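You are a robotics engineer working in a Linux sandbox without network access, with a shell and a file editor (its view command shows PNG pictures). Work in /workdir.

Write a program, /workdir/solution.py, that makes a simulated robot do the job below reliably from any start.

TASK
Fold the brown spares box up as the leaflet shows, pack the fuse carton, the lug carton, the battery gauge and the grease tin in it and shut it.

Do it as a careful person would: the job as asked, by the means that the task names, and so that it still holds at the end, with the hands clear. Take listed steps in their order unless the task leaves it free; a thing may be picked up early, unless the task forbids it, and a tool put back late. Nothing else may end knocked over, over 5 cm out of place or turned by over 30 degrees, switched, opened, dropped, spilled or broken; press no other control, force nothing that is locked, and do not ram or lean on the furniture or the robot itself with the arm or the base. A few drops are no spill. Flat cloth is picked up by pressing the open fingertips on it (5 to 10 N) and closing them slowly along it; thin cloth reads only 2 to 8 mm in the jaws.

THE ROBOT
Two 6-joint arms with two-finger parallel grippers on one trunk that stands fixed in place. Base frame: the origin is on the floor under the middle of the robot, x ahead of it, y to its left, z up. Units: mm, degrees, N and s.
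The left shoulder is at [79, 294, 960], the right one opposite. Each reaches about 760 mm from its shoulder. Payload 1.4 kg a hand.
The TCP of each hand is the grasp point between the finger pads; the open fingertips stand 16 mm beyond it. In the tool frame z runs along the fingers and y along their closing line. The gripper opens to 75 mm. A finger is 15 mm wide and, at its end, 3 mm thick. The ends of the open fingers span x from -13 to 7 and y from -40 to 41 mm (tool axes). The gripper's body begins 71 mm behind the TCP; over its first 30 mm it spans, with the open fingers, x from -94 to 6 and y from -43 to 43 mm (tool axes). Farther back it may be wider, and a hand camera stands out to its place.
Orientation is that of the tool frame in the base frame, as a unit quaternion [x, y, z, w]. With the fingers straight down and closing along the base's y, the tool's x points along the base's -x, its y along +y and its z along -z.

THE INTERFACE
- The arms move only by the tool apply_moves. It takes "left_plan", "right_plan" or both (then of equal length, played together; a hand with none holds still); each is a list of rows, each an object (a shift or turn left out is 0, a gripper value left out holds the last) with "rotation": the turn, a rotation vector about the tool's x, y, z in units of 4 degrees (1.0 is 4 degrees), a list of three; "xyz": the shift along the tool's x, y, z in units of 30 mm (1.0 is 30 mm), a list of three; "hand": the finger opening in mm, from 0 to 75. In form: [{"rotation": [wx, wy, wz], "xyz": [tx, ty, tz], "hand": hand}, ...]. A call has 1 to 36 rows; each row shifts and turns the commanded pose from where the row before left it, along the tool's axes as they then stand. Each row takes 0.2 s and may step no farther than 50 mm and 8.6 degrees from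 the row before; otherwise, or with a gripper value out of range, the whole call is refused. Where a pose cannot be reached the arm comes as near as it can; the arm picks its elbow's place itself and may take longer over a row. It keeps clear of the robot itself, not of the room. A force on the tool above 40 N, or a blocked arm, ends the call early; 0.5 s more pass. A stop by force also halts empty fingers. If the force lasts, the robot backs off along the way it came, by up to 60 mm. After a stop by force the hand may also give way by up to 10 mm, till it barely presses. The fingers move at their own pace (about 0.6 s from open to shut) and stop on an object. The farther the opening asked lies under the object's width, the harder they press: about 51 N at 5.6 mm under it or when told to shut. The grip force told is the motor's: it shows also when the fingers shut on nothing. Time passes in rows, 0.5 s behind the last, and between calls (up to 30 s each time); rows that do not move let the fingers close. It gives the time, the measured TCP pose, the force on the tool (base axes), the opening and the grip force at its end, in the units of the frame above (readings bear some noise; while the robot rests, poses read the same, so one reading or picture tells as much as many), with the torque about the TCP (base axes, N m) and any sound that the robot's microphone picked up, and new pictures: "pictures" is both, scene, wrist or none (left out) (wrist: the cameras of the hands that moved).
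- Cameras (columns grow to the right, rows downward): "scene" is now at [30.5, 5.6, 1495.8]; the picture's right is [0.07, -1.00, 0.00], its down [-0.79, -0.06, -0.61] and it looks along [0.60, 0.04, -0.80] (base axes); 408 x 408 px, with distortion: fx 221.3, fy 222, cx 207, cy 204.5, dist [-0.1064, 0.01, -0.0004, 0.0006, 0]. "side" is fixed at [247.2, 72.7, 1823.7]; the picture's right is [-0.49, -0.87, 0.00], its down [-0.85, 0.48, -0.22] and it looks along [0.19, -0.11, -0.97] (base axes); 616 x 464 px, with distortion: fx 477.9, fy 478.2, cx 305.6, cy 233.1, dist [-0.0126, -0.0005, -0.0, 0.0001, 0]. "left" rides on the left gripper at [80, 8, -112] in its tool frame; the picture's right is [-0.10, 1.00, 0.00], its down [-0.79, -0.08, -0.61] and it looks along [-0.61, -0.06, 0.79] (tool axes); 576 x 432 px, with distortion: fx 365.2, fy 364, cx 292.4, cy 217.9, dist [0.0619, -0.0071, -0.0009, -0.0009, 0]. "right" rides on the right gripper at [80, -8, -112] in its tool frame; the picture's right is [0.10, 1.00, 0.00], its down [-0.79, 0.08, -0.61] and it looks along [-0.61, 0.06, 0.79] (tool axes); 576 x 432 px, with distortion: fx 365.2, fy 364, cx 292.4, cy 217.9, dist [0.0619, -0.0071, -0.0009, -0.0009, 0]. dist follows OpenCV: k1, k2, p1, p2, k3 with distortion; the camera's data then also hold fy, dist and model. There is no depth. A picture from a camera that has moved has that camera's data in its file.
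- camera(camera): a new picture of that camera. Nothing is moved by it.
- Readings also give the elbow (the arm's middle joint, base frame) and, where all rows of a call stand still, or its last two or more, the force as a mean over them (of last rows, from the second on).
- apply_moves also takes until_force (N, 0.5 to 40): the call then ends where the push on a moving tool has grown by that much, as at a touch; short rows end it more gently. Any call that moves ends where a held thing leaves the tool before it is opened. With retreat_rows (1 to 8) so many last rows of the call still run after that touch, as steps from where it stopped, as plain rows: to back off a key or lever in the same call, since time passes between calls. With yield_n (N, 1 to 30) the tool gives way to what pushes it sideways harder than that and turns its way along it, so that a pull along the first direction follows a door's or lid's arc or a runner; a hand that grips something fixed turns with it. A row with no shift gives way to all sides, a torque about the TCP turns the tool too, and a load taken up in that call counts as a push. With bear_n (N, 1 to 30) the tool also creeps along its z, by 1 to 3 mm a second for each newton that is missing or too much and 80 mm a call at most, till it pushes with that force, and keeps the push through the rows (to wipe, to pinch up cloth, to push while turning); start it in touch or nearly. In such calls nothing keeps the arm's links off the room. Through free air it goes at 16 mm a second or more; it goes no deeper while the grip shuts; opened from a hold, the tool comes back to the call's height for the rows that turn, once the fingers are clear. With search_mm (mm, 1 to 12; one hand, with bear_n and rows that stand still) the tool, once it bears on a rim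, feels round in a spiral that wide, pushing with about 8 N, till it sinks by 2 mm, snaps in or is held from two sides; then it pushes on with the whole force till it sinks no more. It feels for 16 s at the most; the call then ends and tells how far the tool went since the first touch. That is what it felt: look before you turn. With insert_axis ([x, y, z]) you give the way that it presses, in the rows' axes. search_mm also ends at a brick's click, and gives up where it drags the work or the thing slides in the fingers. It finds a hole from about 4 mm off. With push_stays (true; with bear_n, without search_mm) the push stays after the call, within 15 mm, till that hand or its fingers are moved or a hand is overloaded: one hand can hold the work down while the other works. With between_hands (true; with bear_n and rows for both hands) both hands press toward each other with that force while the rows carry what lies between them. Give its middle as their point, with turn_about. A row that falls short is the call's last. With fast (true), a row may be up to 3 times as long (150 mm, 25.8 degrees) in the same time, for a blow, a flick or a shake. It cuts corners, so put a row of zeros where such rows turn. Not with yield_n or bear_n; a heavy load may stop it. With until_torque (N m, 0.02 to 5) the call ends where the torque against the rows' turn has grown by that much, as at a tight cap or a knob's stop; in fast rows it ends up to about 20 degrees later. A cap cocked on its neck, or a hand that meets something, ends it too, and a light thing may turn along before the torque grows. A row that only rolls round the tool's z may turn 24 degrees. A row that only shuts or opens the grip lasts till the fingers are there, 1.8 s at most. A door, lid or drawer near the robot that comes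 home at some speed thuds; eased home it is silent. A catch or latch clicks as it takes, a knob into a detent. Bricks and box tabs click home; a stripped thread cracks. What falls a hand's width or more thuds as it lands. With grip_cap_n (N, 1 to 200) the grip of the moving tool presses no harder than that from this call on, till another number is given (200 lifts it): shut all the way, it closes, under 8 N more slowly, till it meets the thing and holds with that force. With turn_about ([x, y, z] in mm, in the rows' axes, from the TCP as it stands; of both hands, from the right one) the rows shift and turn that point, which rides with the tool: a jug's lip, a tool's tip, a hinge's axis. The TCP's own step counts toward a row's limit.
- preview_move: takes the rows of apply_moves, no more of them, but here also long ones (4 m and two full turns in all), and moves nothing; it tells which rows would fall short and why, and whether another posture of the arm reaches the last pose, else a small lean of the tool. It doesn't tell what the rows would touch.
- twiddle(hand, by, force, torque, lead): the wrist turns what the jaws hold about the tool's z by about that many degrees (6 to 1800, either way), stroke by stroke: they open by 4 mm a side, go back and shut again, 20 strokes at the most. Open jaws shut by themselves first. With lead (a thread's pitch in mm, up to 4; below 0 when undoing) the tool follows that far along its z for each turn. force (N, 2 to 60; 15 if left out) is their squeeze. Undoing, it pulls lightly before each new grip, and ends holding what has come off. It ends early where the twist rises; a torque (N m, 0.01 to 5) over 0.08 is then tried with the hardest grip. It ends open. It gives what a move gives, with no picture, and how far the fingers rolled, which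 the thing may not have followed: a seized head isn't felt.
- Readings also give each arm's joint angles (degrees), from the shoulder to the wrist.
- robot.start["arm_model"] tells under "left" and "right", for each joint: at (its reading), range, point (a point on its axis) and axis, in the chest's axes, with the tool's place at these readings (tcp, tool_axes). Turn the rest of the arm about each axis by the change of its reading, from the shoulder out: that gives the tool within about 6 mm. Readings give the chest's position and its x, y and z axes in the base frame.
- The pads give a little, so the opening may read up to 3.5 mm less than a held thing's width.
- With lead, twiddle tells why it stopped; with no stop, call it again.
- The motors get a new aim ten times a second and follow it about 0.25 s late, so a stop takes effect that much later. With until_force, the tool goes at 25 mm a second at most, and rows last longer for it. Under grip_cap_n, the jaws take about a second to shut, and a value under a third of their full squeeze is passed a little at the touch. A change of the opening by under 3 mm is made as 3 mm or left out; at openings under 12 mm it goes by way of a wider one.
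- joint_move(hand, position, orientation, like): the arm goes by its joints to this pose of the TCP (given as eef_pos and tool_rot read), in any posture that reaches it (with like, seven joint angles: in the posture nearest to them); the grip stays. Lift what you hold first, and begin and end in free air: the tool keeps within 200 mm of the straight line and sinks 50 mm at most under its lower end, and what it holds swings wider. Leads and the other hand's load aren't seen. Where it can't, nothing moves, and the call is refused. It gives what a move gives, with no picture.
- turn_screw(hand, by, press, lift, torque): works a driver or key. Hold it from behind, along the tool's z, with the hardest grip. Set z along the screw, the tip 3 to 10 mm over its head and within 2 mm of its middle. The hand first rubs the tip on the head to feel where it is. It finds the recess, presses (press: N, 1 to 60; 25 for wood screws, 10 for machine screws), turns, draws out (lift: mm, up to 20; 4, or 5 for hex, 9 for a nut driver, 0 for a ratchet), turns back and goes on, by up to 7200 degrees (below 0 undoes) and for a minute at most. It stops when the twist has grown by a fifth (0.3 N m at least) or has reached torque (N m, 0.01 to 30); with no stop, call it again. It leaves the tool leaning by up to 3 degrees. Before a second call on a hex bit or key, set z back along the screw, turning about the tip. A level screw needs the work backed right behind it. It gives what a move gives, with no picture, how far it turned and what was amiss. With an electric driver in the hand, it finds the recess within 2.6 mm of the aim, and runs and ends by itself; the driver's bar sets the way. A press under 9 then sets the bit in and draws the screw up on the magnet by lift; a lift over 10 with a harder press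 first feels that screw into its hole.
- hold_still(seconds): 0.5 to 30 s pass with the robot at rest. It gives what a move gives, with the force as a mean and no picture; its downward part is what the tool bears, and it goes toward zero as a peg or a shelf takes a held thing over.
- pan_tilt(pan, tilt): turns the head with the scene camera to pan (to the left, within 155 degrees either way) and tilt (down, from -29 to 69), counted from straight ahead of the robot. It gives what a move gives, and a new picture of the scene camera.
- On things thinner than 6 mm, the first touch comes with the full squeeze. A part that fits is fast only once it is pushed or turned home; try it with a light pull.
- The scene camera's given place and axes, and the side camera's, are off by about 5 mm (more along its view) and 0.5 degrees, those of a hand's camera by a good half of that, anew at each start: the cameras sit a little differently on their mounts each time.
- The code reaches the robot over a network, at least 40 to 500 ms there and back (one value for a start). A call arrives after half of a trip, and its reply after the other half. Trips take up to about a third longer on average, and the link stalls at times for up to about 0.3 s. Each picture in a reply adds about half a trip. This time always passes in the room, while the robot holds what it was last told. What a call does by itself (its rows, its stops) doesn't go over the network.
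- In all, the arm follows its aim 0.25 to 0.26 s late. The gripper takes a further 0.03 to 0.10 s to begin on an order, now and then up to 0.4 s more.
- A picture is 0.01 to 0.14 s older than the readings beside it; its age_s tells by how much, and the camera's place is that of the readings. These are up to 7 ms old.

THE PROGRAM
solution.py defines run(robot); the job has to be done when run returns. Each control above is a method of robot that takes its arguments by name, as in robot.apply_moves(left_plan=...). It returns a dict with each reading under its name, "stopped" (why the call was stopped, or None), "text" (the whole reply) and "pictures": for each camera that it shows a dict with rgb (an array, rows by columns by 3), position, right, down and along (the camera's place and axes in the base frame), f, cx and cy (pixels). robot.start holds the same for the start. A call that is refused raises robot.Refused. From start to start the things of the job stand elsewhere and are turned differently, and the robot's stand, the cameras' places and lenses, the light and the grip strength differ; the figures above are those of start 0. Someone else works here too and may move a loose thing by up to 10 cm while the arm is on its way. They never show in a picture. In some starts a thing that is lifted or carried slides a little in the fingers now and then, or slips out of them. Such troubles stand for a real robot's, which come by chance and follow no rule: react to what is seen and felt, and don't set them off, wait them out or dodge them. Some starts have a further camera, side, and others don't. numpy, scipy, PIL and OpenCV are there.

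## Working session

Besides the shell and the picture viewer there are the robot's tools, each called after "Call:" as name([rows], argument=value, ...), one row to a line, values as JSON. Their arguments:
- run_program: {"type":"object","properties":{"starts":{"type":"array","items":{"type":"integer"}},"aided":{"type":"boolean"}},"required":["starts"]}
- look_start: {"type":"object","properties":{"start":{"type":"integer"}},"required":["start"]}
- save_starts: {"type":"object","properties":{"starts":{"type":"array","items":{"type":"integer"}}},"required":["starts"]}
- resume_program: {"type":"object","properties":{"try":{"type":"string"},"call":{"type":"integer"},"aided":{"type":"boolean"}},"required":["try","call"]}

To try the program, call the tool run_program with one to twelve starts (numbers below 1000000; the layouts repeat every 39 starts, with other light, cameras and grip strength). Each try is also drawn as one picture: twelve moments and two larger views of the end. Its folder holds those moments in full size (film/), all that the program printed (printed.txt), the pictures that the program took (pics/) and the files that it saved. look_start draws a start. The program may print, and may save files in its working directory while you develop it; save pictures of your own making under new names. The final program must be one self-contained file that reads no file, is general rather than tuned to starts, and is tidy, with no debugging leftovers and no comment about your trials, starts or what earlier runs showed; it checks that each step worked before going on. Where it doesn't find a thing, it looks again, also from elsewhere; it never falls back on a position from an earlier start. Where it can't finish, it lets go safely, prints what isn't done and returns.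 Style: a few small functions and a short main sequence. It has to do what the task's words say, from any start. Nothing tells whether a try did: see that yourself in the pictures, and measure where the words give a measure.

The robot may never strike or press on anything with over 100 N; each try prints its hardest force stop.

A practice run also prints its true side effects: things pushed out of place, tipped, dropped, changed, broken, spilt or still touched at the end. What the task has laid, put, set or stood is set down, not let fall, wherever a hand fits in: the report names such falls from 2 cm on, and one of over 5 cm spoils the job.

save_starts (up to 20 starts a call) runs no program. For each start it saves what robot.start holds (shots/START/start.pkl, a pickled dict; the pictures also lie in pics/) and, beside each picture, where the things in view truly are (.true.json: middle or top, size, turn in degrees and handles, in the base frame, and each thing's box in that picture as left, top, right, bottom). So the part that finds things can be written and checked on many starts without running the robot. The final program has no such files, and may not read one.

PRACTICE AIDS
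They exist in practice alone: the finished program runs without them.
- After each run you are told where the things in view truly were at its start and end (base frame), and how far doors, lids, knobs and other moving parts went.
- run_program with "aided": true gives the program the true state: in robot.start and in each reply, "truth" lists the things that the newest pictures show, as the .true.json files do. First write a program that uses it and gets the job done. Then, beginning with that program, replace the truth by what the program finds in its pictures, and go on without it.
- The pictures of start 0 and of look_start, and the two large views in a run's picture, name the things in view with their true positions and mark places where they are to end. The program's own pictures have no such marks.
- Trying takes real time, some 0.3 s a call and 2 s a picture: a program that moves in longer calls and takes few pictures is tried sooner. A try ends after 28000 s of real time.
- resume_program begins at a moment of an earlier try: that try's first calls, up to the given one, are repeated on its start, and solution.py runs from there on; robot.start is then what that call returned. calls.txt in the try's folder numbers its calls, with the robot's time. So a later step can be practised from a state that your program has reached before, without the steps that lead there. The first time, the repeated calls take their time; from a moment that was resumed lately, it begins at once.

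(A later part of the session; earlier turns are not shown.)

```bash
cd /workdir && cat src/a_geom.py src/b_arm.py src/c_box.py
```

```text
import itertools
import re
from contextlib import suppress
from copy import copy
from functools import partial

import cv2
import numpy as np
from scipy.optimize import least_squares
from scipy.sparse.csgraph import dijkstra
from scipy.spatial.transform import Rotation

# ---------------------------------------------------------------- geometry

TABLE = 740.0
EX, EY, EZ = np.eye(3)
ZERO = np.zeros(3)
DOWN = np.diag([-1.0, 1.0, -1.0])


class Trouble(Exception):
    """A step that could not be done."""


def vec(*v):
    return np.array(v, float)


def norm(v):
    return np.sqrt(dot(v, v))


def unit(v):
    return v / (norm(v)[..., None] + 1e-12)


def dot(a, b):
    return np.einsum('...i,...i->...', a, b)


def cross(a, b):
    return a[..., (1, 2, 0)] * b[..., (2, 0, 1)] - a[..., (2, 0, 1)] * b[..., (1, 2, 0)]


def apply(R, v):
    return dot(R, np.asarray(v)[..., None, :])


def least(*values):
    return np.min(np.broadcast_arrays(*values), axis=0)


def sind(a):
    return np.sin(np.radians(a))


def cosd(a):
    return np.cos(np.radians(a))


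def wrap(angle):
    return (angle + 180) % 360 - 180


def turned(w):
    """Rotation matrix of a rotation vector in degrees."""
    w = np.radians(np.asarray(w, float))
    if w.ndim == 1:
        return cv2.Rodrigues(w)[0]
    return Rotation.from_rotvec(w.reshape(-1, 3)).as_matrix().reshape(w.shape + (3,))


def turn_of(R):
    return np.degrees(Rotation.from_matrix(R).as_rotvec())


def frame(z, x):
    z = unit(np.asarray(z, float))
    x = unit(x - np.dot(x, z) * z)
    return np.c_[x, cross(z, x), z]


# ---------------------------------------------------------------- arm model
# Joints: yaw, shoulder, elbow, wrist pitch, wrist yaw, roll (degrees, alike for both arms).
# These functions also take whole arrays of poses.

UPPER, FORE, CRANK = 263.9, 252.2, 13.8
LOWEST, HIGHEST = vec(-110, -60, 22, -88, -88, -118), vec(110, 118, 172, 88, 88, 118)
STIFFNESS = np.radians(vec(80, 80, 80, 10, 10, 10))
FRICTION = vec(.25, .83, .58, .43, .47, .4)
MASSES = np.triu(np.tile(vec(0, 1.47, .98, .47, .4, .65), (6, 1)))


def chain(root, q):
    """TCP place and axes, and each joint's place and axis."""
    yaw, lift, elbow, pitch, swing, roll = (q[..., i, None] for i in range(6))
    out, n = cosd(yaw) * EX + sind(yaw) * EY, cosd(yaw) * EY - sind(yaw) * EX
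    upper, fore, d = (sind(a) * out + cosd(a) * EZ for a in (lift, lift + elbow - CRANK, lift + elbow + pitch))
    points = root + np.stack([0 * d, 20 * out, UPPER * upper, FORE * fore, 74 * d, 0 * d], -2).cumsum(-2)
    z, x0 = cosd(swing) * d + sind(swing) * n, cross(n, d)
    x = cosd(roll) * x0 + sind(roll) * cross(z, x0)
    return (points[..., 4, :] + 166 * z + 44.5 * x, np.stack([x, cross(z, x), z], -1), points,
            np.stack([EZ + 0 * n, n, n, n, -x0, z], -2))


def joints(root, p, R):
    """Joint angles for a TCP pose; out of reach, the elbow's angle goes on below its limit."""
    x, z = R[..., 0], R[..., 2]
    w = p - 44.5 * x - 166 * z - root
    out = unit(w * (1, 1, 0))
    n = cross(EZ, out)
    d = unit(z - dot(z, n)[..., None] * n)
    r, h, x0 = dot(w - 74 * d, out) - 20, w[..., 2] - 74 * d[..., 2], cross(n, d)
    bend = (r * r + h * h - UPPER ** 2 - FORE ** 2) / (2 * UPPER * FORE)
    elbow = np.arccos(np.clip(bend, -1, 1)) - np.clip(bend - 1, 0, 1)
    lift = np.arctan2(r, h) - np.arctan2(FORE * np.sin(elbow), UPPER + FORE * np.cos(elbow))
    pitch = np.arctan2(dot(d, out), d[..., 2]) % (2 * np.pi)
    q = [np.arctan2(out[..., 1], out[..., 0]), lift, elbow, pitch - lift - elbow,
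         np.arcsin(np.clip(dot(z, n), -1, 1)), np.arctan2(dot(x, cross(z, x0)), dot(x, x0))]
    return np.degrees(np.stack(q, -1)) + vec(0, 0, CRANK, -CRANK, 0, 0)


def joint_margin(q):
    return (np.minimum(q - LOWEST, HIGHEST - q) * vec(1, 1, .6, 1, 1, 1)).min(-1)


def weight_torque(links):
    _, R, P, axes = links
    centres = np.concatenate([P[..., :1, :], (P[..., 1:4, :] + P[..., 2:5, :]) / 2,
                              P[..., 4:, :] + vec(10, 75)[:, None] * R[..., None, :, 2]], -2)
    return 9.81e-3 * cross(MASSES @ centres - MASSES.sum(1)[:, None] * P, axes)[..., 2]


def finger_balls():
    """One finger as balls (x, y outward from its pad, z, radius) in the tool frame."""
    balls = []
    for z, x0, x1, thick in ((13, -2, 3, 3), (0, -10, 3, 5), (-15, -19, 2, 8), (-32, -32, 0, 13),
                             (-48, -52, -2, 18), (-64, -84, -4, 22)):
        for x in np.linspace(x0, x1, max(2, int((x1 - x0) / 12) + 1)):
            r = thick * (1 - .6 * (x1 - x) / (x1 - x0 + 20)) / 2
            balls.append((x, r, z, r + 1))
    return np.array(balls)


FINGERS = np.vstack([finger_balls(), finger_balls() * vec(1, -1, 1, 1)])
PALM = np.array([(x, y, -82, 15) for x in (-82, -57, -32, -7) for y in (-32, 0, 32)]
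                + [(-44.5, 0, z, 31) for z in (-110, -135, -160)]
                + [(80, 0, -112, 22), (50, 0, -114, 9), (25, 0, -115, 9), (0, 0, -116, 9), (-85, 0, -112, 20)])
HAND = np.vstack([FINGERS, PALM])
HAND_OUTLINE = np.array([(3, 2, 13, 3), (3, -2, 13, 3), (-82, 32, -82, 15), (-82, -32, -82, 15), (-7, 32, -82, 15),
                         (-7, -32, -82, 15), (80, 0, -112, 22)])


def with_radii(centres, radii):
    return np.concatenate([centres, np.broadcast_to(radii, centres.shape[:-1])[..., None]], -1)


def hand_balls(p, R, opening, hand=HAND):
    spread = (np.sign(hand[:, 1]) * (hand[:, 2] > -70))[:, None] * EY * np.asarray(opening)[..., None, None] / 2
    return with_radii(p[..., None, :] + (hand[:, :3] + spread) @ np.swapaxes(R, -1, -2), hand[:, 3])


def arm_balls(links, opening, hand=HAND):
    """The hand, wrist and forearm as balls (x, y, z, radius)."""
    p, R, P, axes = links
    elbow, pitch, swing, m = P[..., 2, :], P[..., 3, :], P[..., 4, :], axes[..., 4, :]
    rest = [swing, swing + 40 * m, swing + 55 * m, pitch + 35 * m + (swing - pitch) / 3]
    rest += [pitch + (elbow - pitch) * t for t in ((0, .2, .4, .6, .8, 1) if hand is HAND else (0,))]
    radii = ([33, 33, 32, 28] + [38] * 6)[:len(rest)]
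    return np.concatenate([hand_balls(p, R, opening, hand), with_radii(np.stack(rest, -2), radii)], -2)


def gap(balls, others):
    """How far each set of balls keeps from one other set."""
    a, b = balls[..., :3], others.reshape(-1, 4)
    far = np.sqrt(np.abs(dot(a, a)[..., None] + dot(b[:, :3], b[:, :3]) - 2 * a @ b[:, :3].T))
    return ((far - b[:, 3]).min(-1, initial=999) - balls[..., 3]).min(-1)


def trunk_gap(balls):
    ahead, over = np.maximum(balls[..., 0] - 160, 0), np.maximum(abs(balls[..., 2] - 875) - 25, 0)
    return (np.hypot(ahead, over) - balls[..., 3]).min(-1)
# ---------------------------------------------------------------- arm control

TIP = vec(3, 0, 16)
FLEX = vec(0, .06, .2, .26, .25, .25)
BACKLASH = vec(.13, .07, .02, .05, .04, .07)
ROOTS = {'left': vec(60, 300, 960), 'right': vec(60, -300, 960)}
PARKED = {'left': vec(26, 1, 92, 79, -28, 64), 'right': vec(-26, 1, 92, 79, 28, -64)}
STILL = dict(xyz=[0, 0, 0])


class Step:
    """A true tool pose with its opening, and the force and moment (N m) that the tool is to exert there."""

    def __init__(self, p, R, opening, force=ZERO, moment=ZERO):
        self.p, self.R, self.opening, self.force, self.moment = self.parts = p, R, opening, force, moment

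    def __getitem__(self, index):
        return Step(*(part[index] for part in self.parts))

    def tip(self, finger=0):
        """The end of one finger (-1 or 1 along the tool's y), or the middle between them."""
        return self.p + self.R @ (TIP + finger * (self.opening / 2 + HALF) * EY)

    def but(self, shift=ZERO, opening=None):
        """The step without its load, shifted or opened otherwise."""
        return Step(self.p + shift, self.R, self.opening if opening is None else opening)

    def back(self, distance):
        """The step without its load, drawn back along the fingers."""
        return self.but(-distance * self.R[..., 2])

    def pushing(self, force, at=None, moment=ZERO):
        lever = ((self.tip() if at is None else at) - self.p) / 1000
        return Step(self.p, self.R, self.opening, self.force + force, self.moment + moment + cross(lever, force))


def stack(steps):
    return Step(*(np.array(part, float) for part in zip(*(step.parts for step in steps))))


def with_tip(point, R, opening, finger=0):
    return Step(point - Step(ZERO, R, opening).tip(finger), R, opening)


class Arm:
    """One arm, driven in true poses: its joint offsets, give and friction are allowed for."""

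    def __init__(self, robot, side):
        self.robot, self.side, self.root = robot, side, ROOTS[side]
        self.offset, self.flex, self.mount = np.zeros(6), FLEX.copy(), np.zeros(6)
        self.droop, self.slack, self.clicked = np.zeros(6), np.zeros(6), False
        self.home = Step(*chain(self.root, PARKED[side])[:2], 75)
        self.parked = self.balls(self.home, HAND_OUTLINE)[2:]
        self.read(robot.start)
        self.rebase()
        self.told, self.grip, self.gains = min(self.width, 75.0), 0, 1
        view = View(robot.start['pictures'][side])
        self.camera = self.R.T @ view.R, self.R.T @ (view.t - self.p)

    def read(self, reply):
        self.reply, self.p = reply, np.array(reply[self.side + '_eef_pos'])
        self.R = Rotation.from_quat(reply[self.side + '_tool_rot']).as_matrix()
        self.width = reply[self.side + '_gripper_width']
        self.clicked |= 'click' in reply['text']
        self.q = joints(ROOTS[self.side], self.p, self.R)

    def rebase(self):
        """Carry on from the measured pose, as the robot does after a stop."""
        self.sent, self.aim, self.wish, self.torque = (self.p, self.R), self.q, self.q, np.zeros(6)
        self.step = self.pose()

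    def joint_error(self, q, torque, slack):
        load = weight_torque(chain(ZERO, q)) - .55 * torque
        return self.offset + self.flex * load + .07 * np.tanh(load / .1) - BACKLASH * slack

    def pose(self):
        return Step(*chain(self.root, self.q + self.joint_error(self.q, self.torque, self.slack))[:2], self.width)

    def angles(self, step):
        return joints(self.root, step.p, step.R)

    def load(self, step):
        p, _, points, axes = chain(self.root, self.angles(step))
        return dot(axes, cross(p[..., None, :] - points, step.force[..., None, :]) / 1000 + step.moment[..., None, :])

    def aims(self, step):
        """The joint angles that the motors are told for a step."""
        q, torque = self.angles(step), self.load(step)
        return q - self.joint_error(q, torque, 0) + torque / STIFFNESS

    def balls(self, step, hand=HAND):
        return arm_balls(chain(self.root, self.angles(step)), step.opening, hand)

    def aimed_balls(self, step):
        """Where the robot believes that it is sending the arm."""
        return arm_balls(chain(ROOTS[self.side], self.aims(step)), step.opening)

    def rows(self, q, torque, opening, fast):
        """Rows that bring the true joint angles to q while the joints exert this torque."""
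        wish = q - self.joint_error(q, torque, 0)
        aim = wish + torque / STIFFNESS
        self.slack = np.clip(self.slack + (aim - self.aim) / .1, -1, 1)
        self.aim, self.torque, self.wish = aim, torque, wish + BACKLASH * self.slack
        told = np.clip(aim + (FRICTION + BACKLASH) * self.slack - self.droop, LOWEST + .5, HIGHEST - .5)
        (p0, R0), (p, R) = self.sent, chain(ROOTS[self.side], told)[:2]
        self.sent, w = (p, R), turn_of(R0.T @ R)
        if self.grip:
            self.told = 0.0
        elif abs(opening - self.told) >= 3.05:
            self.told = float(np.clip(opening, 0, 75))
        n = int(max(norm(p - p0) / 48, norm(w) / 8.4) / (3 if fast else 1)) + 1
        return [dict(xyz=((R0 @ turned(w * i / n)).T @ (p - p0) / n / 30).tolist(), rotation=(w / n / 4).tolist(),
                     hand=self.told) for i in range(n)]

    def plan(self, step, pace):
        """Rows along a straight line to a step; pace is in mm a row."""
        a, self.step, rows = self.step, step, []
        w, t0, t1 = turn_of(step.R @ a.R.T), self.torque, self.load(step)
        n = int(max(norm(step.tip() - a.tip()), 4.5 * norm(w), 3 * abs(t1 - t0).max()) / pace) + 1
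        for s in np.arange(1, n + 1) / n:
            between = with_tip(a.tip() + s * (step.tip() - a.tip()), turned(s * w) @ a.R, 0)
            rows += self.rows(self.angles(between), t0 + s * (t1 - t0), a.opening + s * (step.opening - a.opening), pace > 48)
        return rows

    def go(self, *steps, pace=12):
        play({self: steps}, pace)

    def wait(self, rows=4):
        self.go(*[self.step] * rows)


def send(plans, fast=False):
    """Play rows for one or both arms and let them come to rest; gives the row at which card left the jaws, if any."""
    robot, count = next(iter(plans)).robot, max(map(len, plans.values())) + 2
    for i in range(0, count, 36):
        n = min(36, count - i)
        rows = {arm.side + '_plan': (r[i:i + n] + [STILL] * n)[:n] for arm, r in plans.items()}
        try:
            reply = robot.apply_moves(pictures='none', grip_cap_n=max(arm.grip for arm in plans) or 200, fast=fast, **rows)
            ended = reply['stopped'] or 'out of reach' in reply['text'] and 'out of reach'
        except robot.Refused as refusal:
            reply, ended = robot.hold_still(seconds=.5), str(refusal)
        for arm in next(iter(plans)).pair:
            arm.read(reply)
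            if ended:
                arm.rebase()
        slipped = ended and re.search(r'row (\d+).*left the tool', ended)
        if slipped:
            return i + int(slipped[1])
        if ended:
            raise Trouble('a move was cut short: ' + ended)


def play(paths, pace=12):
    """Move arms through their steps, in time with each other."""
    for _ in range(3):
        plans, ends = {arm: [] for arm in paths}, []
        for steps in zip(*paths.values()):
            for arm, step in zip(paths, steps):
                plans[arm] += arm.plan(step, pace)
            ends.append(max(map(len, plans.values())))
            for rows in plans.values():
                rows += [STILL] * (ends[-1] - len(rows))
        held = {other: other.step for other in arm.pair if other not in paths}
        stop = send(plans, pace > 48)
        if not stop:
            return
        for other, step in held.items():
            send({other: other.plan(step, 6)})
        paths = {arm: steps[np.searchsorted(ends[:-1], stop):] for arm, steps in paths.items()}
# ---------------------------------------------------------------- the box
# Box frame: origin on the table under the middle of the base, lid toward +y, front wall toward -y.

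HALF = 1.5


def make_panels():
    """name: (parent, hinge point, hinge axis, outline when flat)"""
    def both(*pts):
        return list(pts) + [(-x, y) for x, y in pts[::-1]]
    panels = {'base': (None, (0, 0), (1, 0), both((96.5, -76.5), (96.5, 76.5))),
              'front': ('base', (0, -76.5), (-1, 0), both((96.5, -124.7), (96.5, -76.5))),
              'top': ('front', (0, -124.7), (-1, 0), both((92.9, -131.4), (92.9, -124.7))),
              'inner': ('top', (0, -131.4), (-1, 0), both((90, -178), (92.8, -131.4))),
              'back': ('base', (0, 76.5), (1, 0), both((96, 76.5), (96, 124.6))),
              'lid': ('back', (0, 124.6), (1, 0), both((92, 124.6), (92, 267.6))),
              'flap': ('lid', (0, 267.6), (1, 0), both((86, 267.6), (75, 307)))}
    for s in (1, -1):
        for name, parent, hinge, axis, outline in (
                ('side', 'base', (96.5, 0), (0, -s), [(96.5, -73.3), (144.5, -73.3), (144.5, 73.3), (96.5, 73.3)]),
                ('front ear', ('side', s), (120, -73.3), (-1, 0),
                 [(99.5, -133.5), (132, -133.5), (142.5, -115), (142.5, -73.3), (99.5, -73.3)]),
                ('back ear', ('side', s), (120, 73.3), (1, 0),
                 [(99.5, 73.3), (142.5, 73.3), (142.5, 109), (132, 127.5), (99.5, 127.5)]),
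                ('wing', 'lid', (92, 211), (0, -s),
                 [(92, 130.5), (103.5, 135.5), (115, 146), (124.3, 160.8), (131, 176), (131, 246), (92, 260)])):
            panels[name, s] = (parent, (s * hinge[0], hinge[1]), axis, [(s * x, y) for x, y in outline[::s]])
    return {name: (parent, vec(*hinge, HALF), vec(*axis, 0), np.array([(x, y, HALF) for x, y in outline]))
            for name, (parent, hinge, axis, outline) in panels.items()}


PANELS = make_panels()
AREAS = {name: cv2.contourArea(panel[3][:, :2].astype(np.float32)) for name, panel in PANELS.items()}


def lineage(name):
    """A panel and those that it hangs on."""
    return [name] + lineage(PANELS[name][0]) if name else []


def title(name):
    return name if isinstance(name, str) else ('right ' if name[1] > 0 else 'left ') + name[0]


def make_edges(step=4):
    """Points along the panels' edges (panel number, place, way out), and the lines that bound each panel."""
    found, bounds = [], np.tile(vec(0, 0, -1), (len(PANELS), 7, 1))
    for k, (name, (_, _, _, outline)) in enumerate(PANELS.items()):
        for i, (a, b) in enumerate(zip(outline, np.roll(outline, -1, 0))):
            out, n = unit(cross(b - a, EZ)), max(1, int((norm(b - a) - 3) / step))
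            bounds[k, i] = *out[:2], -out @ a
            for p in a + unit(b - a) * (1.5 + (np.arange(n)[:, None] + .5) / n * (norm(b - a) - 3)):
                tab = abs(abs(p[0]) - 52.5) if name == 'inner' and i == 3 else 99
                if not 15.5 < tab < 19.5:
                    found.append((k, *(p + out * 2.7 * (tab < 16)), *out))
    for s in (1, -1):
        for x in np.arange(37, 70, step):
            found += [(0, s * x, -73.5, HALF, 0, 1, 0), (0, s * x, -68.5, HALF, 0, -1, 0)]
        found += [(0, s * 34, -71, HALF, s, 0, 0), (0, s * 72, -71, HALF, -s, 0, 0)]
    found = np.array(found)
    return found[:, 0].astype(int), found[:, 1:4], found[:, 4:], bounds


EDGE_PANEL, EDGE_AT, EDGE_OUT, BOUNDS = make_edges()


class Box:
    """Where the box lies and how far each crease is folded (degrees)."""

    def __init__(self, x, y, yaw, angles=()):
        self.x, self.y, self.yaw = self.place = x, y, yaw
        self.t, self.R = vec(x, y, TABLE), turned(yaw * EZ)
        self.angles = {**dict.fromkeys(PANELS, 0), **dict(angles)}
        self.frames = {None: (self.R, self.t)}
        for name, (parent, hinge, axis, _) in PANELS.items():
            Q, (R, t) = turned(axis * self.angles[name]), self.frames[parent]
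            self.frames[name] = (R @ Q, t + R @ (hinge - Q @ hinge))
        del self.frames[None]
        self.turns, self.shifts = map(np.array, zip(*self.frames.values()))

    def moved(self, x, y, yaw):
        return Box(x, y, yaw, self.angles)

    def bent(self, angles):
        return Box(*self.place, {**self.angles, **angles})

    def at(self, x, y, z=0, panel='base'):
        """Where a point of the flat blank now is."""
        R, t = self.frames[panel]
        return t + R @ vec(x, y, z)

    def spots(self, places):
        """Points on top of the base, or of what lies on it."""
        return np.array([self.at(*place) + 2 * HALF * EZ for place in places])

    def way(self, x, y, z=0, panel='base'):
        return self.frames[panel][0] @ vec(x, y, z)

    def outline(self, name):
        R, t = self.frames[name]
        return PANELS[name][3] @ R.T + t

    def flat(self):
        """The panels that lie on the table."""
        return [name for name in PANELS if self.outline(name)[:, 2].max() < TABLE + 9]

    def handles(self):
        """The sides that stand high enough to be taken by their faces."""
        return [('side', s) for s in (1, -1) if self.angles['side', s] >= 35]

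    def corners(self):
        return np.vstack([self.outline(name) for name in PANELS])

    def edges(self):
        R = self.turns[EDGE_PANEL]
        return apply(R, EDGE_AT) + self.shifts[EDGE_PANEL], apply(R, EDGE_OUT), R[:, :, 2]

    def beyond(self, eye, points):
        """How far behind each point the line of sight first meets card."""
        origin, rays = (eye - self.shifts)[:, None] @ self.turns, unit(points - eye) @ self.turns
        far = (HALF - origin[..., 2]) / (rays[..., 2] + 1e-12)
        hit = (origin + far[..., None] * rays) * (1, 1, 0) + EZ
        inside = ((BOUNDS @ hit.swapaxes(1, 2)).max(1) < 0) & (far > 0)
        inside[0] &= (abs(abs(hit[0, :, 0]) - 53) > 19) | (abs(hit[0, :, 1] + 71) > 2.5)
        return np.where(inside, far, np.inf).min(0) - norm(points - eye)

    def contours(self, eye, table_edge=-np.inf):
        """Which edge points are seen against the table, and which against the floor or other card."""
        P, out, _ = self.edges()
        behind = np.minimum(self.beyond(eye, P + 2 * out), self.beyond(eye, P + 4 * out))
        shown = (self.beyond(eye, P - 2 * out) > -2) & (behind > 8)
        on_table = eye[0] + (P[:, 0] - eye[0]) * (eye[2] - TABLE) / (eye[2] - P[:, 2]) > table_edge
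        return shown & (behind == np.inf) & on_table, shown & ((behind < np.inf) | ~on_table)

    def gap(self, balls, skip=()):
        """How far each set of balls (x, y, z, radius) keeps from the card."""
        found = np.full(balls.shape[:-2], 999.)
        for name, (R, t) in self.frames.items():
            if name not in skip:
                outline, flat = PANELS[name][3], (balls[..., :3] - t) @ R
                far = norm(flat - flat.clip(outline.min(0), outline.max(0)))
                found = np.minimum(found, (far - balls[..., 3]).min(-1, initial=999) - HALF)
        return found
```

```bash
cd /workdir && cat src/f_plan.py src/g_move.py src/m_work.py
```

```text
# ---------------------------------------------------------------- planning: which arm, which way, and where the box has to lie

PRESS_TILTS, PRESS_TURNS = map(np.array, zip(*(
    (tilt, frame(turned(az * EZ) @ vec(sind(tilt), 0, -cosd(tilt)), turned(roll * EZ) @ EX))
    for tilt in (0, 15, 30, 45) for az in range(0, 360, 45 if tilt else 360) for roll in range(0, 360, 45))))
ENOUGH, AMPLE = 5, 18


class Task:
    """One thing to do to the box. Its ways are (cost, way); path gives a way's key steps; result, the angles after it."""
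    touches, after, hold, held, result, tried, tries, finished = (), (), 0, None, {}, (), 4, False

    def ready(self):
        return all(task.finished for task in self.after)

    def costs(self):
        """What each arm and way costs; one that was tried before costs more."""
        return np.array([[cost + 4 * self.tried.count((i, k)) for k, (cost, _) in enumerate(self.ways)] for i in (0, 1)])

    def swept(self, box):
        """The box as it comes nearest to the hand that holds it down."""
        return box

    def limits(self, world, places):
        """The most room that each place, arm and way can have, for the sake of what else is to be done."""
        return 30

    def footing(self, way):
        """Points of the box frame that have to lie on the table."""
        return [(0, 0)]


def arm_room(world, arm, steps, hand=HAND_OUTLINE, items=None):
    """How far an arm keeps from its joints' limits, its trunk, the other arm and the things on the table at each step."""
    balls, items = arm.balls(steps, hand), world.item_balls() if items is None else items
    low = np.where(balls[..., 3] > 14, balls[..., 2] - balls[..., 3] - (balls[..., 3] > 25) * 15, np.inf).min(-1)
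    aims, spring = arm.aims(steps), arm.load(steps) / STIFFNESS
    give = norm(chain(arm.root, arm.angles(steps) + spring)[0] - steps.p)
    return least(2 * joint_margin(aims) + 2, 2 * joint_margin(aims - spring) + 4, (118 - give) / 2.5, trunk_gap(balls) - 18,
                 trunk_gap(arm_balls(chain(ROOTS[arm.side], aims), steps.opening, hand)) - 12,
                 3 * (low - TABLE) + 3, world.table.leaflet_gap(balls) - 10, 2 * gap(balls, items) + 10,
                 gap(balls, world.other(arm).parked) - 30, 30)


def placed(places, points, free=False):
    """Box frame points, or free vectors, for each of many places (x, y, yaw) of the box."""
    moved = np.einsum('pij,...j->p...i', turned(places[:, 2:] * EZ), points)
    return moved if free else moved + (places * (1, 1, 0)).reshape((-1,) + (1,) * (points.ndim - 1) + (3,))


def unplaced(places, balls):
    """Each place's set of balls in the frame of the box that lies there."""
    return with_radii((balls[..., :3] - (places * (1, 1, 0))[:, None]) @ turned(places[:, 2:] * EZ), balls[..., 3])


def way_rooms(world, task, places):
    """The room that each place, arm and way leaves for a task."""
    box, ready = world.box.moved(0, 0, 0), task.ready()
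    steps = stack([stack(task.path(box, way)) for _, way in task.ways])
    fixed = 3 * box.gap(hand_balls(*steps.parts[:3]), task.touches).min(-1) + 12 if ready else 30
    footing = placed(places, np.array([[(x, y, 0) for x, y in task.footing(way)] for _, way in task.ways]))
    fixed = np.minimum(fixed, footing[..., 0].min(-1) - world.table.edge)
    steps = Step(placed(places, steps.p), placed(places, steps.R.swapaxes(-1, -2), True).swapaxes(-1, -2),
                 np.broadcast_to(steps.opening, (len(places),) + steps.opening.shape),
                 placed(places, steps.force, True), placed(places, steps.moment, True))
    rooms = np.full((len(places), 2, len(task.ways)), -99.)
    for i, arm in enumerate(world.arms):
        near = np.nonzero((fixed > 0) & (joint_margin(arm.angles(steps)).min(-1) > -3))
        if len(near[0]):
            wrist = arm.balls(steps[near], HAND_OUTLINE)[:, :, len(HAND_OUTLINE):].reshape(len(near[0]), -1, 4)
            rooms[:, i][near] = least(fixed[near], arm_room(world, arm, steps[near]).min(-1),
                                      2 * box.gap(unplaced(places[near[0]], wrist), box.flat()))
    return np.minimum(rooms, task.limits(world, places))


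def presses(world, arm, box, tips, force, items=None):
    """Steps with which a shut hand can press on these points, their room and their cost."""
    spot, turn = np.indices((len(tips), len(PRESS_TURNS))).reshape(2, -1)
    R, force = PRESS_TURNS[turn], np.tile(-force * EZ, (len(spot), 1))
    steps = Step(tips[spot] - R @ TIP, R, 0. * spot, force, cross(R @ TIP, force) / 1000)
    near = (joint_margin(arm.angles(steps)) > 0) & (tips[spot, 0] > world.table.edge + 12)
    steps, cost = steps[near], (.15 * PRESS_TILTS[turn] + .5 * spot)[near]
    return steps, least(arm_room(world, arm, steps, items=items), arm_room(world, arm, steps.but(60 * EZ), items=items),
                        2 * box.gap(arm.balls(steps)[:, ::2], box.flat())), cost


def apart(arm, steps, other, other_steps):
    """The room between two arms, as they stand and as they are aimed."""
    return np.minimum(gap(arm.balls(steps), other.balls(other_steps)) - 12,
                      gap(arm.aimed_balls(steps), other.aimed_balls(other_steps)) - 20)


def best_hold(world, box, task, arm, way):
    """The best step for the other hand to hold the box down with, and its room."""
    holder, path = world.other(arm), stack(task.path(box, way)[:task.held])
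    swept = task.swept(box)
    steps, room, cost = presses(world, holder, swept, box.spots(task.holds(way)), task.hold)
    room = np.minimum(room, gap(holder.balls(steps, HAND_OUTLINE), arm.balls(path, HAND_OUTLINE)) - 25)
    best = np.argsort(cost - room)[:25]
    if not len(best):
        return None, -99
    room = least(room[best], apart(holder, steps[best], arm, path), 2 * swept.gap(holder.balls(steps[best]), box.flat()))
    if task.held:
        room = least(room, *(apart(holder, steps[best].back(d), arm, path[-1:]) for d in (0, 55)))
    k = np.argmax(room - cost[best] * (room > ENOUGH))
    return steps[best[k]], room[k]


def best_plan(world, box, task, need):
    """The numbers of the arm and the way, and the other hand's hold, to do a task where this box lies; or None."""
    rooms = way_rooms(world, task, vec(*box.place)[None])[0]
    order = np.argsort((task.costs() - rooms).ravel())
    for i, k in [ik for ik in zip(*np.unravel_index(order, rooms.shape)) if rooms[ik] >= need][:4]:
        hold, room = best_hold(world, box, task, world.arms[i], task.ways[k][1]) if task.hold else (None, need)
        if room >= need:
            return i, k, hold


def lying_room(world, places):
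    """For places of the box: the room to the leaflet, to the table's edge and the trunk, and to each loose item."""
    box = world.box.moved(0, 0, 0)
    corners = placed(places, box.corners())
    weight = placed(places, np.average([box.outline(n).mean(0) for n in PANELS], 0, [AREAS[n] for n in PANELS]))
    firm = least(weight[:, 0] - 45, places[:, 0] - 55) - world.table.edge
    clear = np.minimum(norm(corners[..., :2]).min(-1) - 130, trunk_gap(with_radii(corners, 20)))
    return (world.table.leaflet_gap(with_radii(corners, 25)), np.minimum(firm, clear),
            box.gap(unplaced(places, world.item_balls())[:, :, None]))


def slide_length(start, places):
    change = places - start
    return np.hypot(norm(change[..., :2]), 4 * wrap(change[..., 2]))


def open_places(world):
    """Places where the box can lie, and how many ways each leaves to take it by a side."""
    box, edge, shift = world.box, world.table.edge, world.rng.uniform(0, 1, 2) * (20, 40)
    places = np.array(list(itertools.product(np.arange(max(edge + 55, 250), min(edge + 340, 620), 20) + shift[0],
                                             np.arange(-320, 300, 40) + shift[1],
                                             box.yaw + (np.arange(0, 360, 15) if box.handles() else ZERO[:1]))))
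    places = places[np.minimum(*lying_room(world, places)[:2]) > 0]
    grips = [(way_rooms(world, Handle(name), places) > ENOUGH + 6).sum((1, 2)) for name in box.handles()]
    grips = sum(grips) if grips else np.full(len(places), 9)
    return places[grips > 0], grips[grips > 0]


class Routes:
    """The shortest ways to slide the box to the open places, round loose items where that can be done."""

    def __init__(self, world):
        places, grips = open_places(world)
        self.places = np.vstack([world.box.place, *world.heading, places])
        steps, self.items = slide_length(self.places[:, None], self.places), lying_room(world, self.places)[2]
        tolls = 4 * (self.items < 0).sum(1) + np.r_[[1] * (1 + len(world.heading)), 1 + 3 / grips]
        near = steps < 95
        near[0] = steps[0] < np.sort(steps[0])[:8][-1] + 40
        self.far, self.previous = dijkstra((steps + 1) * tolls * near, indices=0, return_predecessors=True)

    def path(self, k):
        """The box's places on the way to the k-th."""
        stops = [k]
        while stops[-1] > 0:
            stops.append(self.previous[stops[-1]])
        stops = self.places[stops[::-1]]
        stops[:, 2] = np.unwrap(stops[:, 2], period=360)
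        gone = np.r_[0, slide_length(stops[:-1], stops[1:]).cumsum()]
        path = np.transpose([np.interp(np.linspace(0, gone[-1], int(gone[-1] / 35) + 3), gone, part) for part in stops.T])
        for _ in range(2):
            path[1:-1] = (path[:-2] + path[1:-1] + path[2:]) / 3
        return path


def good_places(world, tasks, routes):
    """The numbers of the places where a task that is due can be done, those that suit most tasks first."""
    box, places = world.box, routes.places
    rooms = np.array([way_rooms(world, task, places).max((1, 2)) for task in tasks])
    ready = np.array([task.ready() for task in tasks])
    score = np.where(ready, 1, .4) @ np.interp(rooms, (ENOUGH, AMPLE, 30), (0, 1, 1.1))
    score -= 1.2 * (routes.items < 40).sum(1) + np.minimum(routes.far, 9000) / 650
    for need, count in ((AMPLE, 25), (ENOUGH + 4, 120)):
        fresh = (rooms[ready] >= need).any(0) & (routes.far > 0) & (routes.far < np.inf)
        for _ in range(min(count, fresh.sum())):
            k = np.argmax(score + 99 * fresh)
            if fresh[k] and any(best_plan(world, box.moved(*places[k]), task, need * .7)
                                for task, room in zip(tasks, rooms[:, k]) if room >= need and task.ready()):
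                yield k
                fresh &= slide_length(places[k], places) > 110
            fresh[k] = False
# ---------------------------------------------------------------- moving the arms and the box

def route(world, arm, goal, wide):
    """Steps through free air to a goal, keeping wider of the box by so much."""
    other, start, end = world.other(arm), arm.angles(arm.step), arm.angles(goal)
    others = np.vstack([other.balls(other.step), other.aimed_balls(other.step)])
    count = int(abs((end - start) * vec(1, 1, 1, .5, .5, .4)).max() / 4) + 3
    s, rng, best = np.linspace(0, 1, count)[:, None], np.random.default_rng(0), (-99, None)
    for tries, spread in ((1, 0), (30, .6), (40, 1.2), (60, 2.2)):
        bends = spread * rng.normal(size=(2, tries, 1, 6)) * vec(8, 8, 8, 12, 12, 25)
        q = start + s * (end - start) + sind(180 * s) * (bends[0] + spread * vec(0, -8, -4, 10, 0, 0))
        q += sind(360 * s) * bends[1] / 2
        openings = np.tile(arm.step.opening + s[:, 0] * (goal.opening - arm.step.opening), (tries, 1))
        steps = Step(*chain(arm.root, q)[:2], openings, 0 * q[..., :3], 0 * q[..., :3])
        balls = arm.balls(steps)
        room = least(arm_room(world, arm, steps, HAND), gap(balls, others) - 20, world.box.gap(balls) - 5 - wide,
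                     (balls[..., 2] - balls[..., 3]).min(-1) - TABLE - 20 - wide)
        spare = room.min(1) - min(12, room[0, 0] - 2, room[0, -1] - 2)
        if spare.max() > best[0]:
            best = spare.max(), steps[spare.argmax()]
        if best[0] >= 0:
            break
    if best[0] < -10:
        raise Trouble('there is no free way for the %s arm' % arm.side)
    return [best[1][i] for i in range(1, count)]


def travel(world, arm, goal, wide=0):
    arm.go(*route(world, arm, goal, wide), pace=32 - .5 * wide)


def approach(world, arm, goal, wide=0):
    """Travel to a place over the box; gives the box as the hand sees it from there."""
    travel(world, arm, goal, wide)
    return world.look(arm)


def park(world, *arms):
    """Bring arms out of the way, and the robot's aim for them back in step with ours."""
    for arm in arms:
        if norm(arm.step.p - arm.home.p) > 10:
            travel(world, arm, arm.home)
        if abs(arm.q - arm.wish).max() > 2:
            arm.read(arm.robot.joint_move(hand=arm.side, position=arm.sent[0].tolist(),
                                          orientation=Rotation.from_matrix(arm.sent[1]).as_quat().tolist()))


def press_down(world, arm, step):
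    """Bring a shut hand down on the card."""
    approach(world, arm, step.but(60 * EZ))
    arm.go(step.but(6 * EZ), pace=15)
    arm.go(step.but(), step, pace=4)


def lift_off(arm):
    arm.go(arm.step.but(), arm.step.but(60 * EZ), pace=10)
# ---------------------------------------------------------------- the job

class World:
    """The robot, and what it knows of the things before it."""

    def __init__(self, robot):
        self.robot, self.arms = robot, [Arm(robot, side) for side in ROOTS]
        for arm in self.arms:
            arm.pair = self.arms
        self.gains = self.head = self.table = self.box = self.free = None
        self.items, self.packed, self.heading, self.before, self.rng = {}, set(), [], {}, np.random.default_rng(0)

    def other(self, arm):
        return self.arms[arm is self.arms[0]]

    def view(self, arm=None):
        """A new picture of a hand's camera, or else the head's, with the arms blanked out."""
        view = HandView(arm) if arm else View(shoot(self.robot, 'scene'), self.gains)
        view.table_edge = self.table.edge
        if self.head and not arm:
            view.R, view.t = self.head
        for other in self.arms:
            if other is not arm:
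                view.hide(other.balls(other.pose()))
        return view

    def views(self):
        return [self.view()] + [self.view(arm) for arm in self.arms]

    def more_views(self):
        """Pictures from hands held over the box."""
        views = []
        for arm in self.arms:
            for step in viewpoints(self, arm, 3):
                travel(self, arm, step)
                views.append(self.view(arm))
            park(self, arm)
        return views

    def survey(self):
        """Find the box, its folds and the items anew, with the arms parked."""
        views = self.views()
        box = find_box(views, self.table, self.box, self.before) or find_box(self.views(), self.table, self.box, self.before)
        if not box:
            raise Trouble('the box cannot be made out')
        self.box, self.before = box, {}
        for name in [name for name in ITEMS if name not in self.packed]:
            last = self.items.get(name)
            item = find_item(views, self.table, name, last) or last or find_item(self.more_views(), self.table, name, last)
            if not item:
                raise Trouble('the %s is nowhere to be seen' % name)
            self.items[name] = item
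            if Pack(self, name, []).holds_already(item):
                self.packed.add(self.items.pop(name).name)
        self.free = free_cells(views[0], self.table, self.item_balls())

    def look(self, arm):
        """The box's place as a hand close to it sees it."""
        raised = {name: 2 for name, angle in self.box.angles.items() if abs(angle) > 3}
        seen = fit_box([self.view(arm)], self.box, (2.5, .6), (1, .2), raised, (24, 16, 10, 6, 4, 3))
        if agrees(seen):
            self.box = self.box.moved(*seen.place)
        elif not agrees(fit_box([self.view()], self.box, (1, .3), (1, .1), reaches=(2, 2))):
            raise Trouble('the box is not where it was')
        return self.box

    def look_at(self, arm, item):
        """Where a loose item lies, as the hand over it sees it."""
        view = HandView(arm)
        seen, fit = item.fitted(view, 24, 45)
        if fit < .7:
            seen, fit = spot_item(view, item.name, norm(GRID[..., :2] - item.place[:2]) < 150)
        print(' look_at', (seen.place - item.place).round(), '%.2f' % fit, end='')
        if fit < .55:
            del self.items[item.name]
            raise Trouble('the %s is not where it was' % item.name)
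        self.items[item.name] = seen = Item(item.name, seen.x, seen.y, item.yaw + wrap(2 * (seen.yaw - item.yaw)) / 2 * (not item.round))
        return seen

    def item_balls(self):
        return np.array([(item.x, item.y, TABLE - 8, 46) for item in self.items.values()]).reshape(-1, 4)


def go_home(world):
    """From the start's posture, straight to where the arms are parked."""
    paths = {arm: np.linspace(arm.angles(arm.step), arm.angles(arm.home), 9)[1:] for arm in world.arms}
    play({arm: [Step(*chain(arm.root, q)[:2], 75) for q in path] for arm, path in paths.items()}, 32)


def let_go(world):
    """Open the hands, lift them clear and park them."""
    for arm in world.arms:
        if norm(arm.step.p - arm.home.p) > 10:
            arm.grip, opening = 0, min(75, arm.width + 16 * (arm.width > 1))
            for distance, pace in ((0, 12), (25, 12), (25, 30)):
                with suppress(Trouble):
                    arm.go(arm.step.back(distance).but(.4 * distance * EZ, opening), pace=pace)
    park(world, *world.arms)


def perform(world, task, i, k, hold):
    arm, holder = world.arms[i], world.arms[1 - i]
    world.heading, task.tried = [], task.tried + ((i, k),)
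    world.before = {name: world.box.angles[name] for name in task.result}
    if hold:
        press_down(world, holder, hold)
    task.do(world, arm, task.ways[k][1], hold)
    world.box = world.box.bent(task.result)
    park(world, arm)
    if holder.step.force.any():
        lift_off(holder)
    park(world, holder)


def moves(world, tasks):
    """What could be done next, best first: a task that is due, or moving a thing so that one can be done."""
    due, start = [task for task in tasks if task.ready()], vec(*world.box.place)
    for task in due:
        plan = best_plan(world, world.box, task, ENOUGH)
        yield plan and partial(perform, world, task, *plan)
    for task in due:
        if isinstance(task, Pack) and task.awkward(world.items[task.name]):
            yield clearing(world, world.items[task.name], start[None])
    routes, shoves = Routes(world), []
    kept = [1] if world.heading and 25 < routes.far[1] < np.inf else []
    for k in itertools.chain(kept, itertools.islice(good_places(world, tasks, routes), 14)):
        path = routes.path(k)
        move, part = sliding(world, path) or (None, None)
        if move:
            rooms = lying_room(world, part)[2]
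            blocking = list(itertools.compress(world.items.values(), (rooms[1:] < 0).any(0) | (rooms[-1] < 40)))
            world.heading = [path[-1]] if blocking or len(part) < len(path) else []
            yield clearing(world, blocking[0], path[::-2]) if blocking else move
            shoves.append(move)
    world.heading = []
    yield from shoves


def unfinished(world, tasks):
    """The tasks that are neither seen to be done nor overtaken by a later one that is."""
    for task in reversed(tasks):
        task.finished = task.done(world.box) or any(later.finished for later in tasks if task in later.after)
    return [task for task in tasks if not task.finished]


def work(world, tasks):
    """Look, do the next thing that is due, and look again; what goes wrong is tried anew."""
    for _ in range(120):
        world.survey()
        pending = unfinished(world, tasks)
        if not pending or any(len(task.tried) >= task.tries for task in pending):
            return
        move = next(filter(None, moves(world, pending)), None)
        if not move:
            raise Trouble('the arms cannot reach for ' + str(pending[0]))
        note(world, move)
        try:
            move()
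        except Trouble as trouble:
            print(' again:', trouble, end='')
            let_go(world)
```

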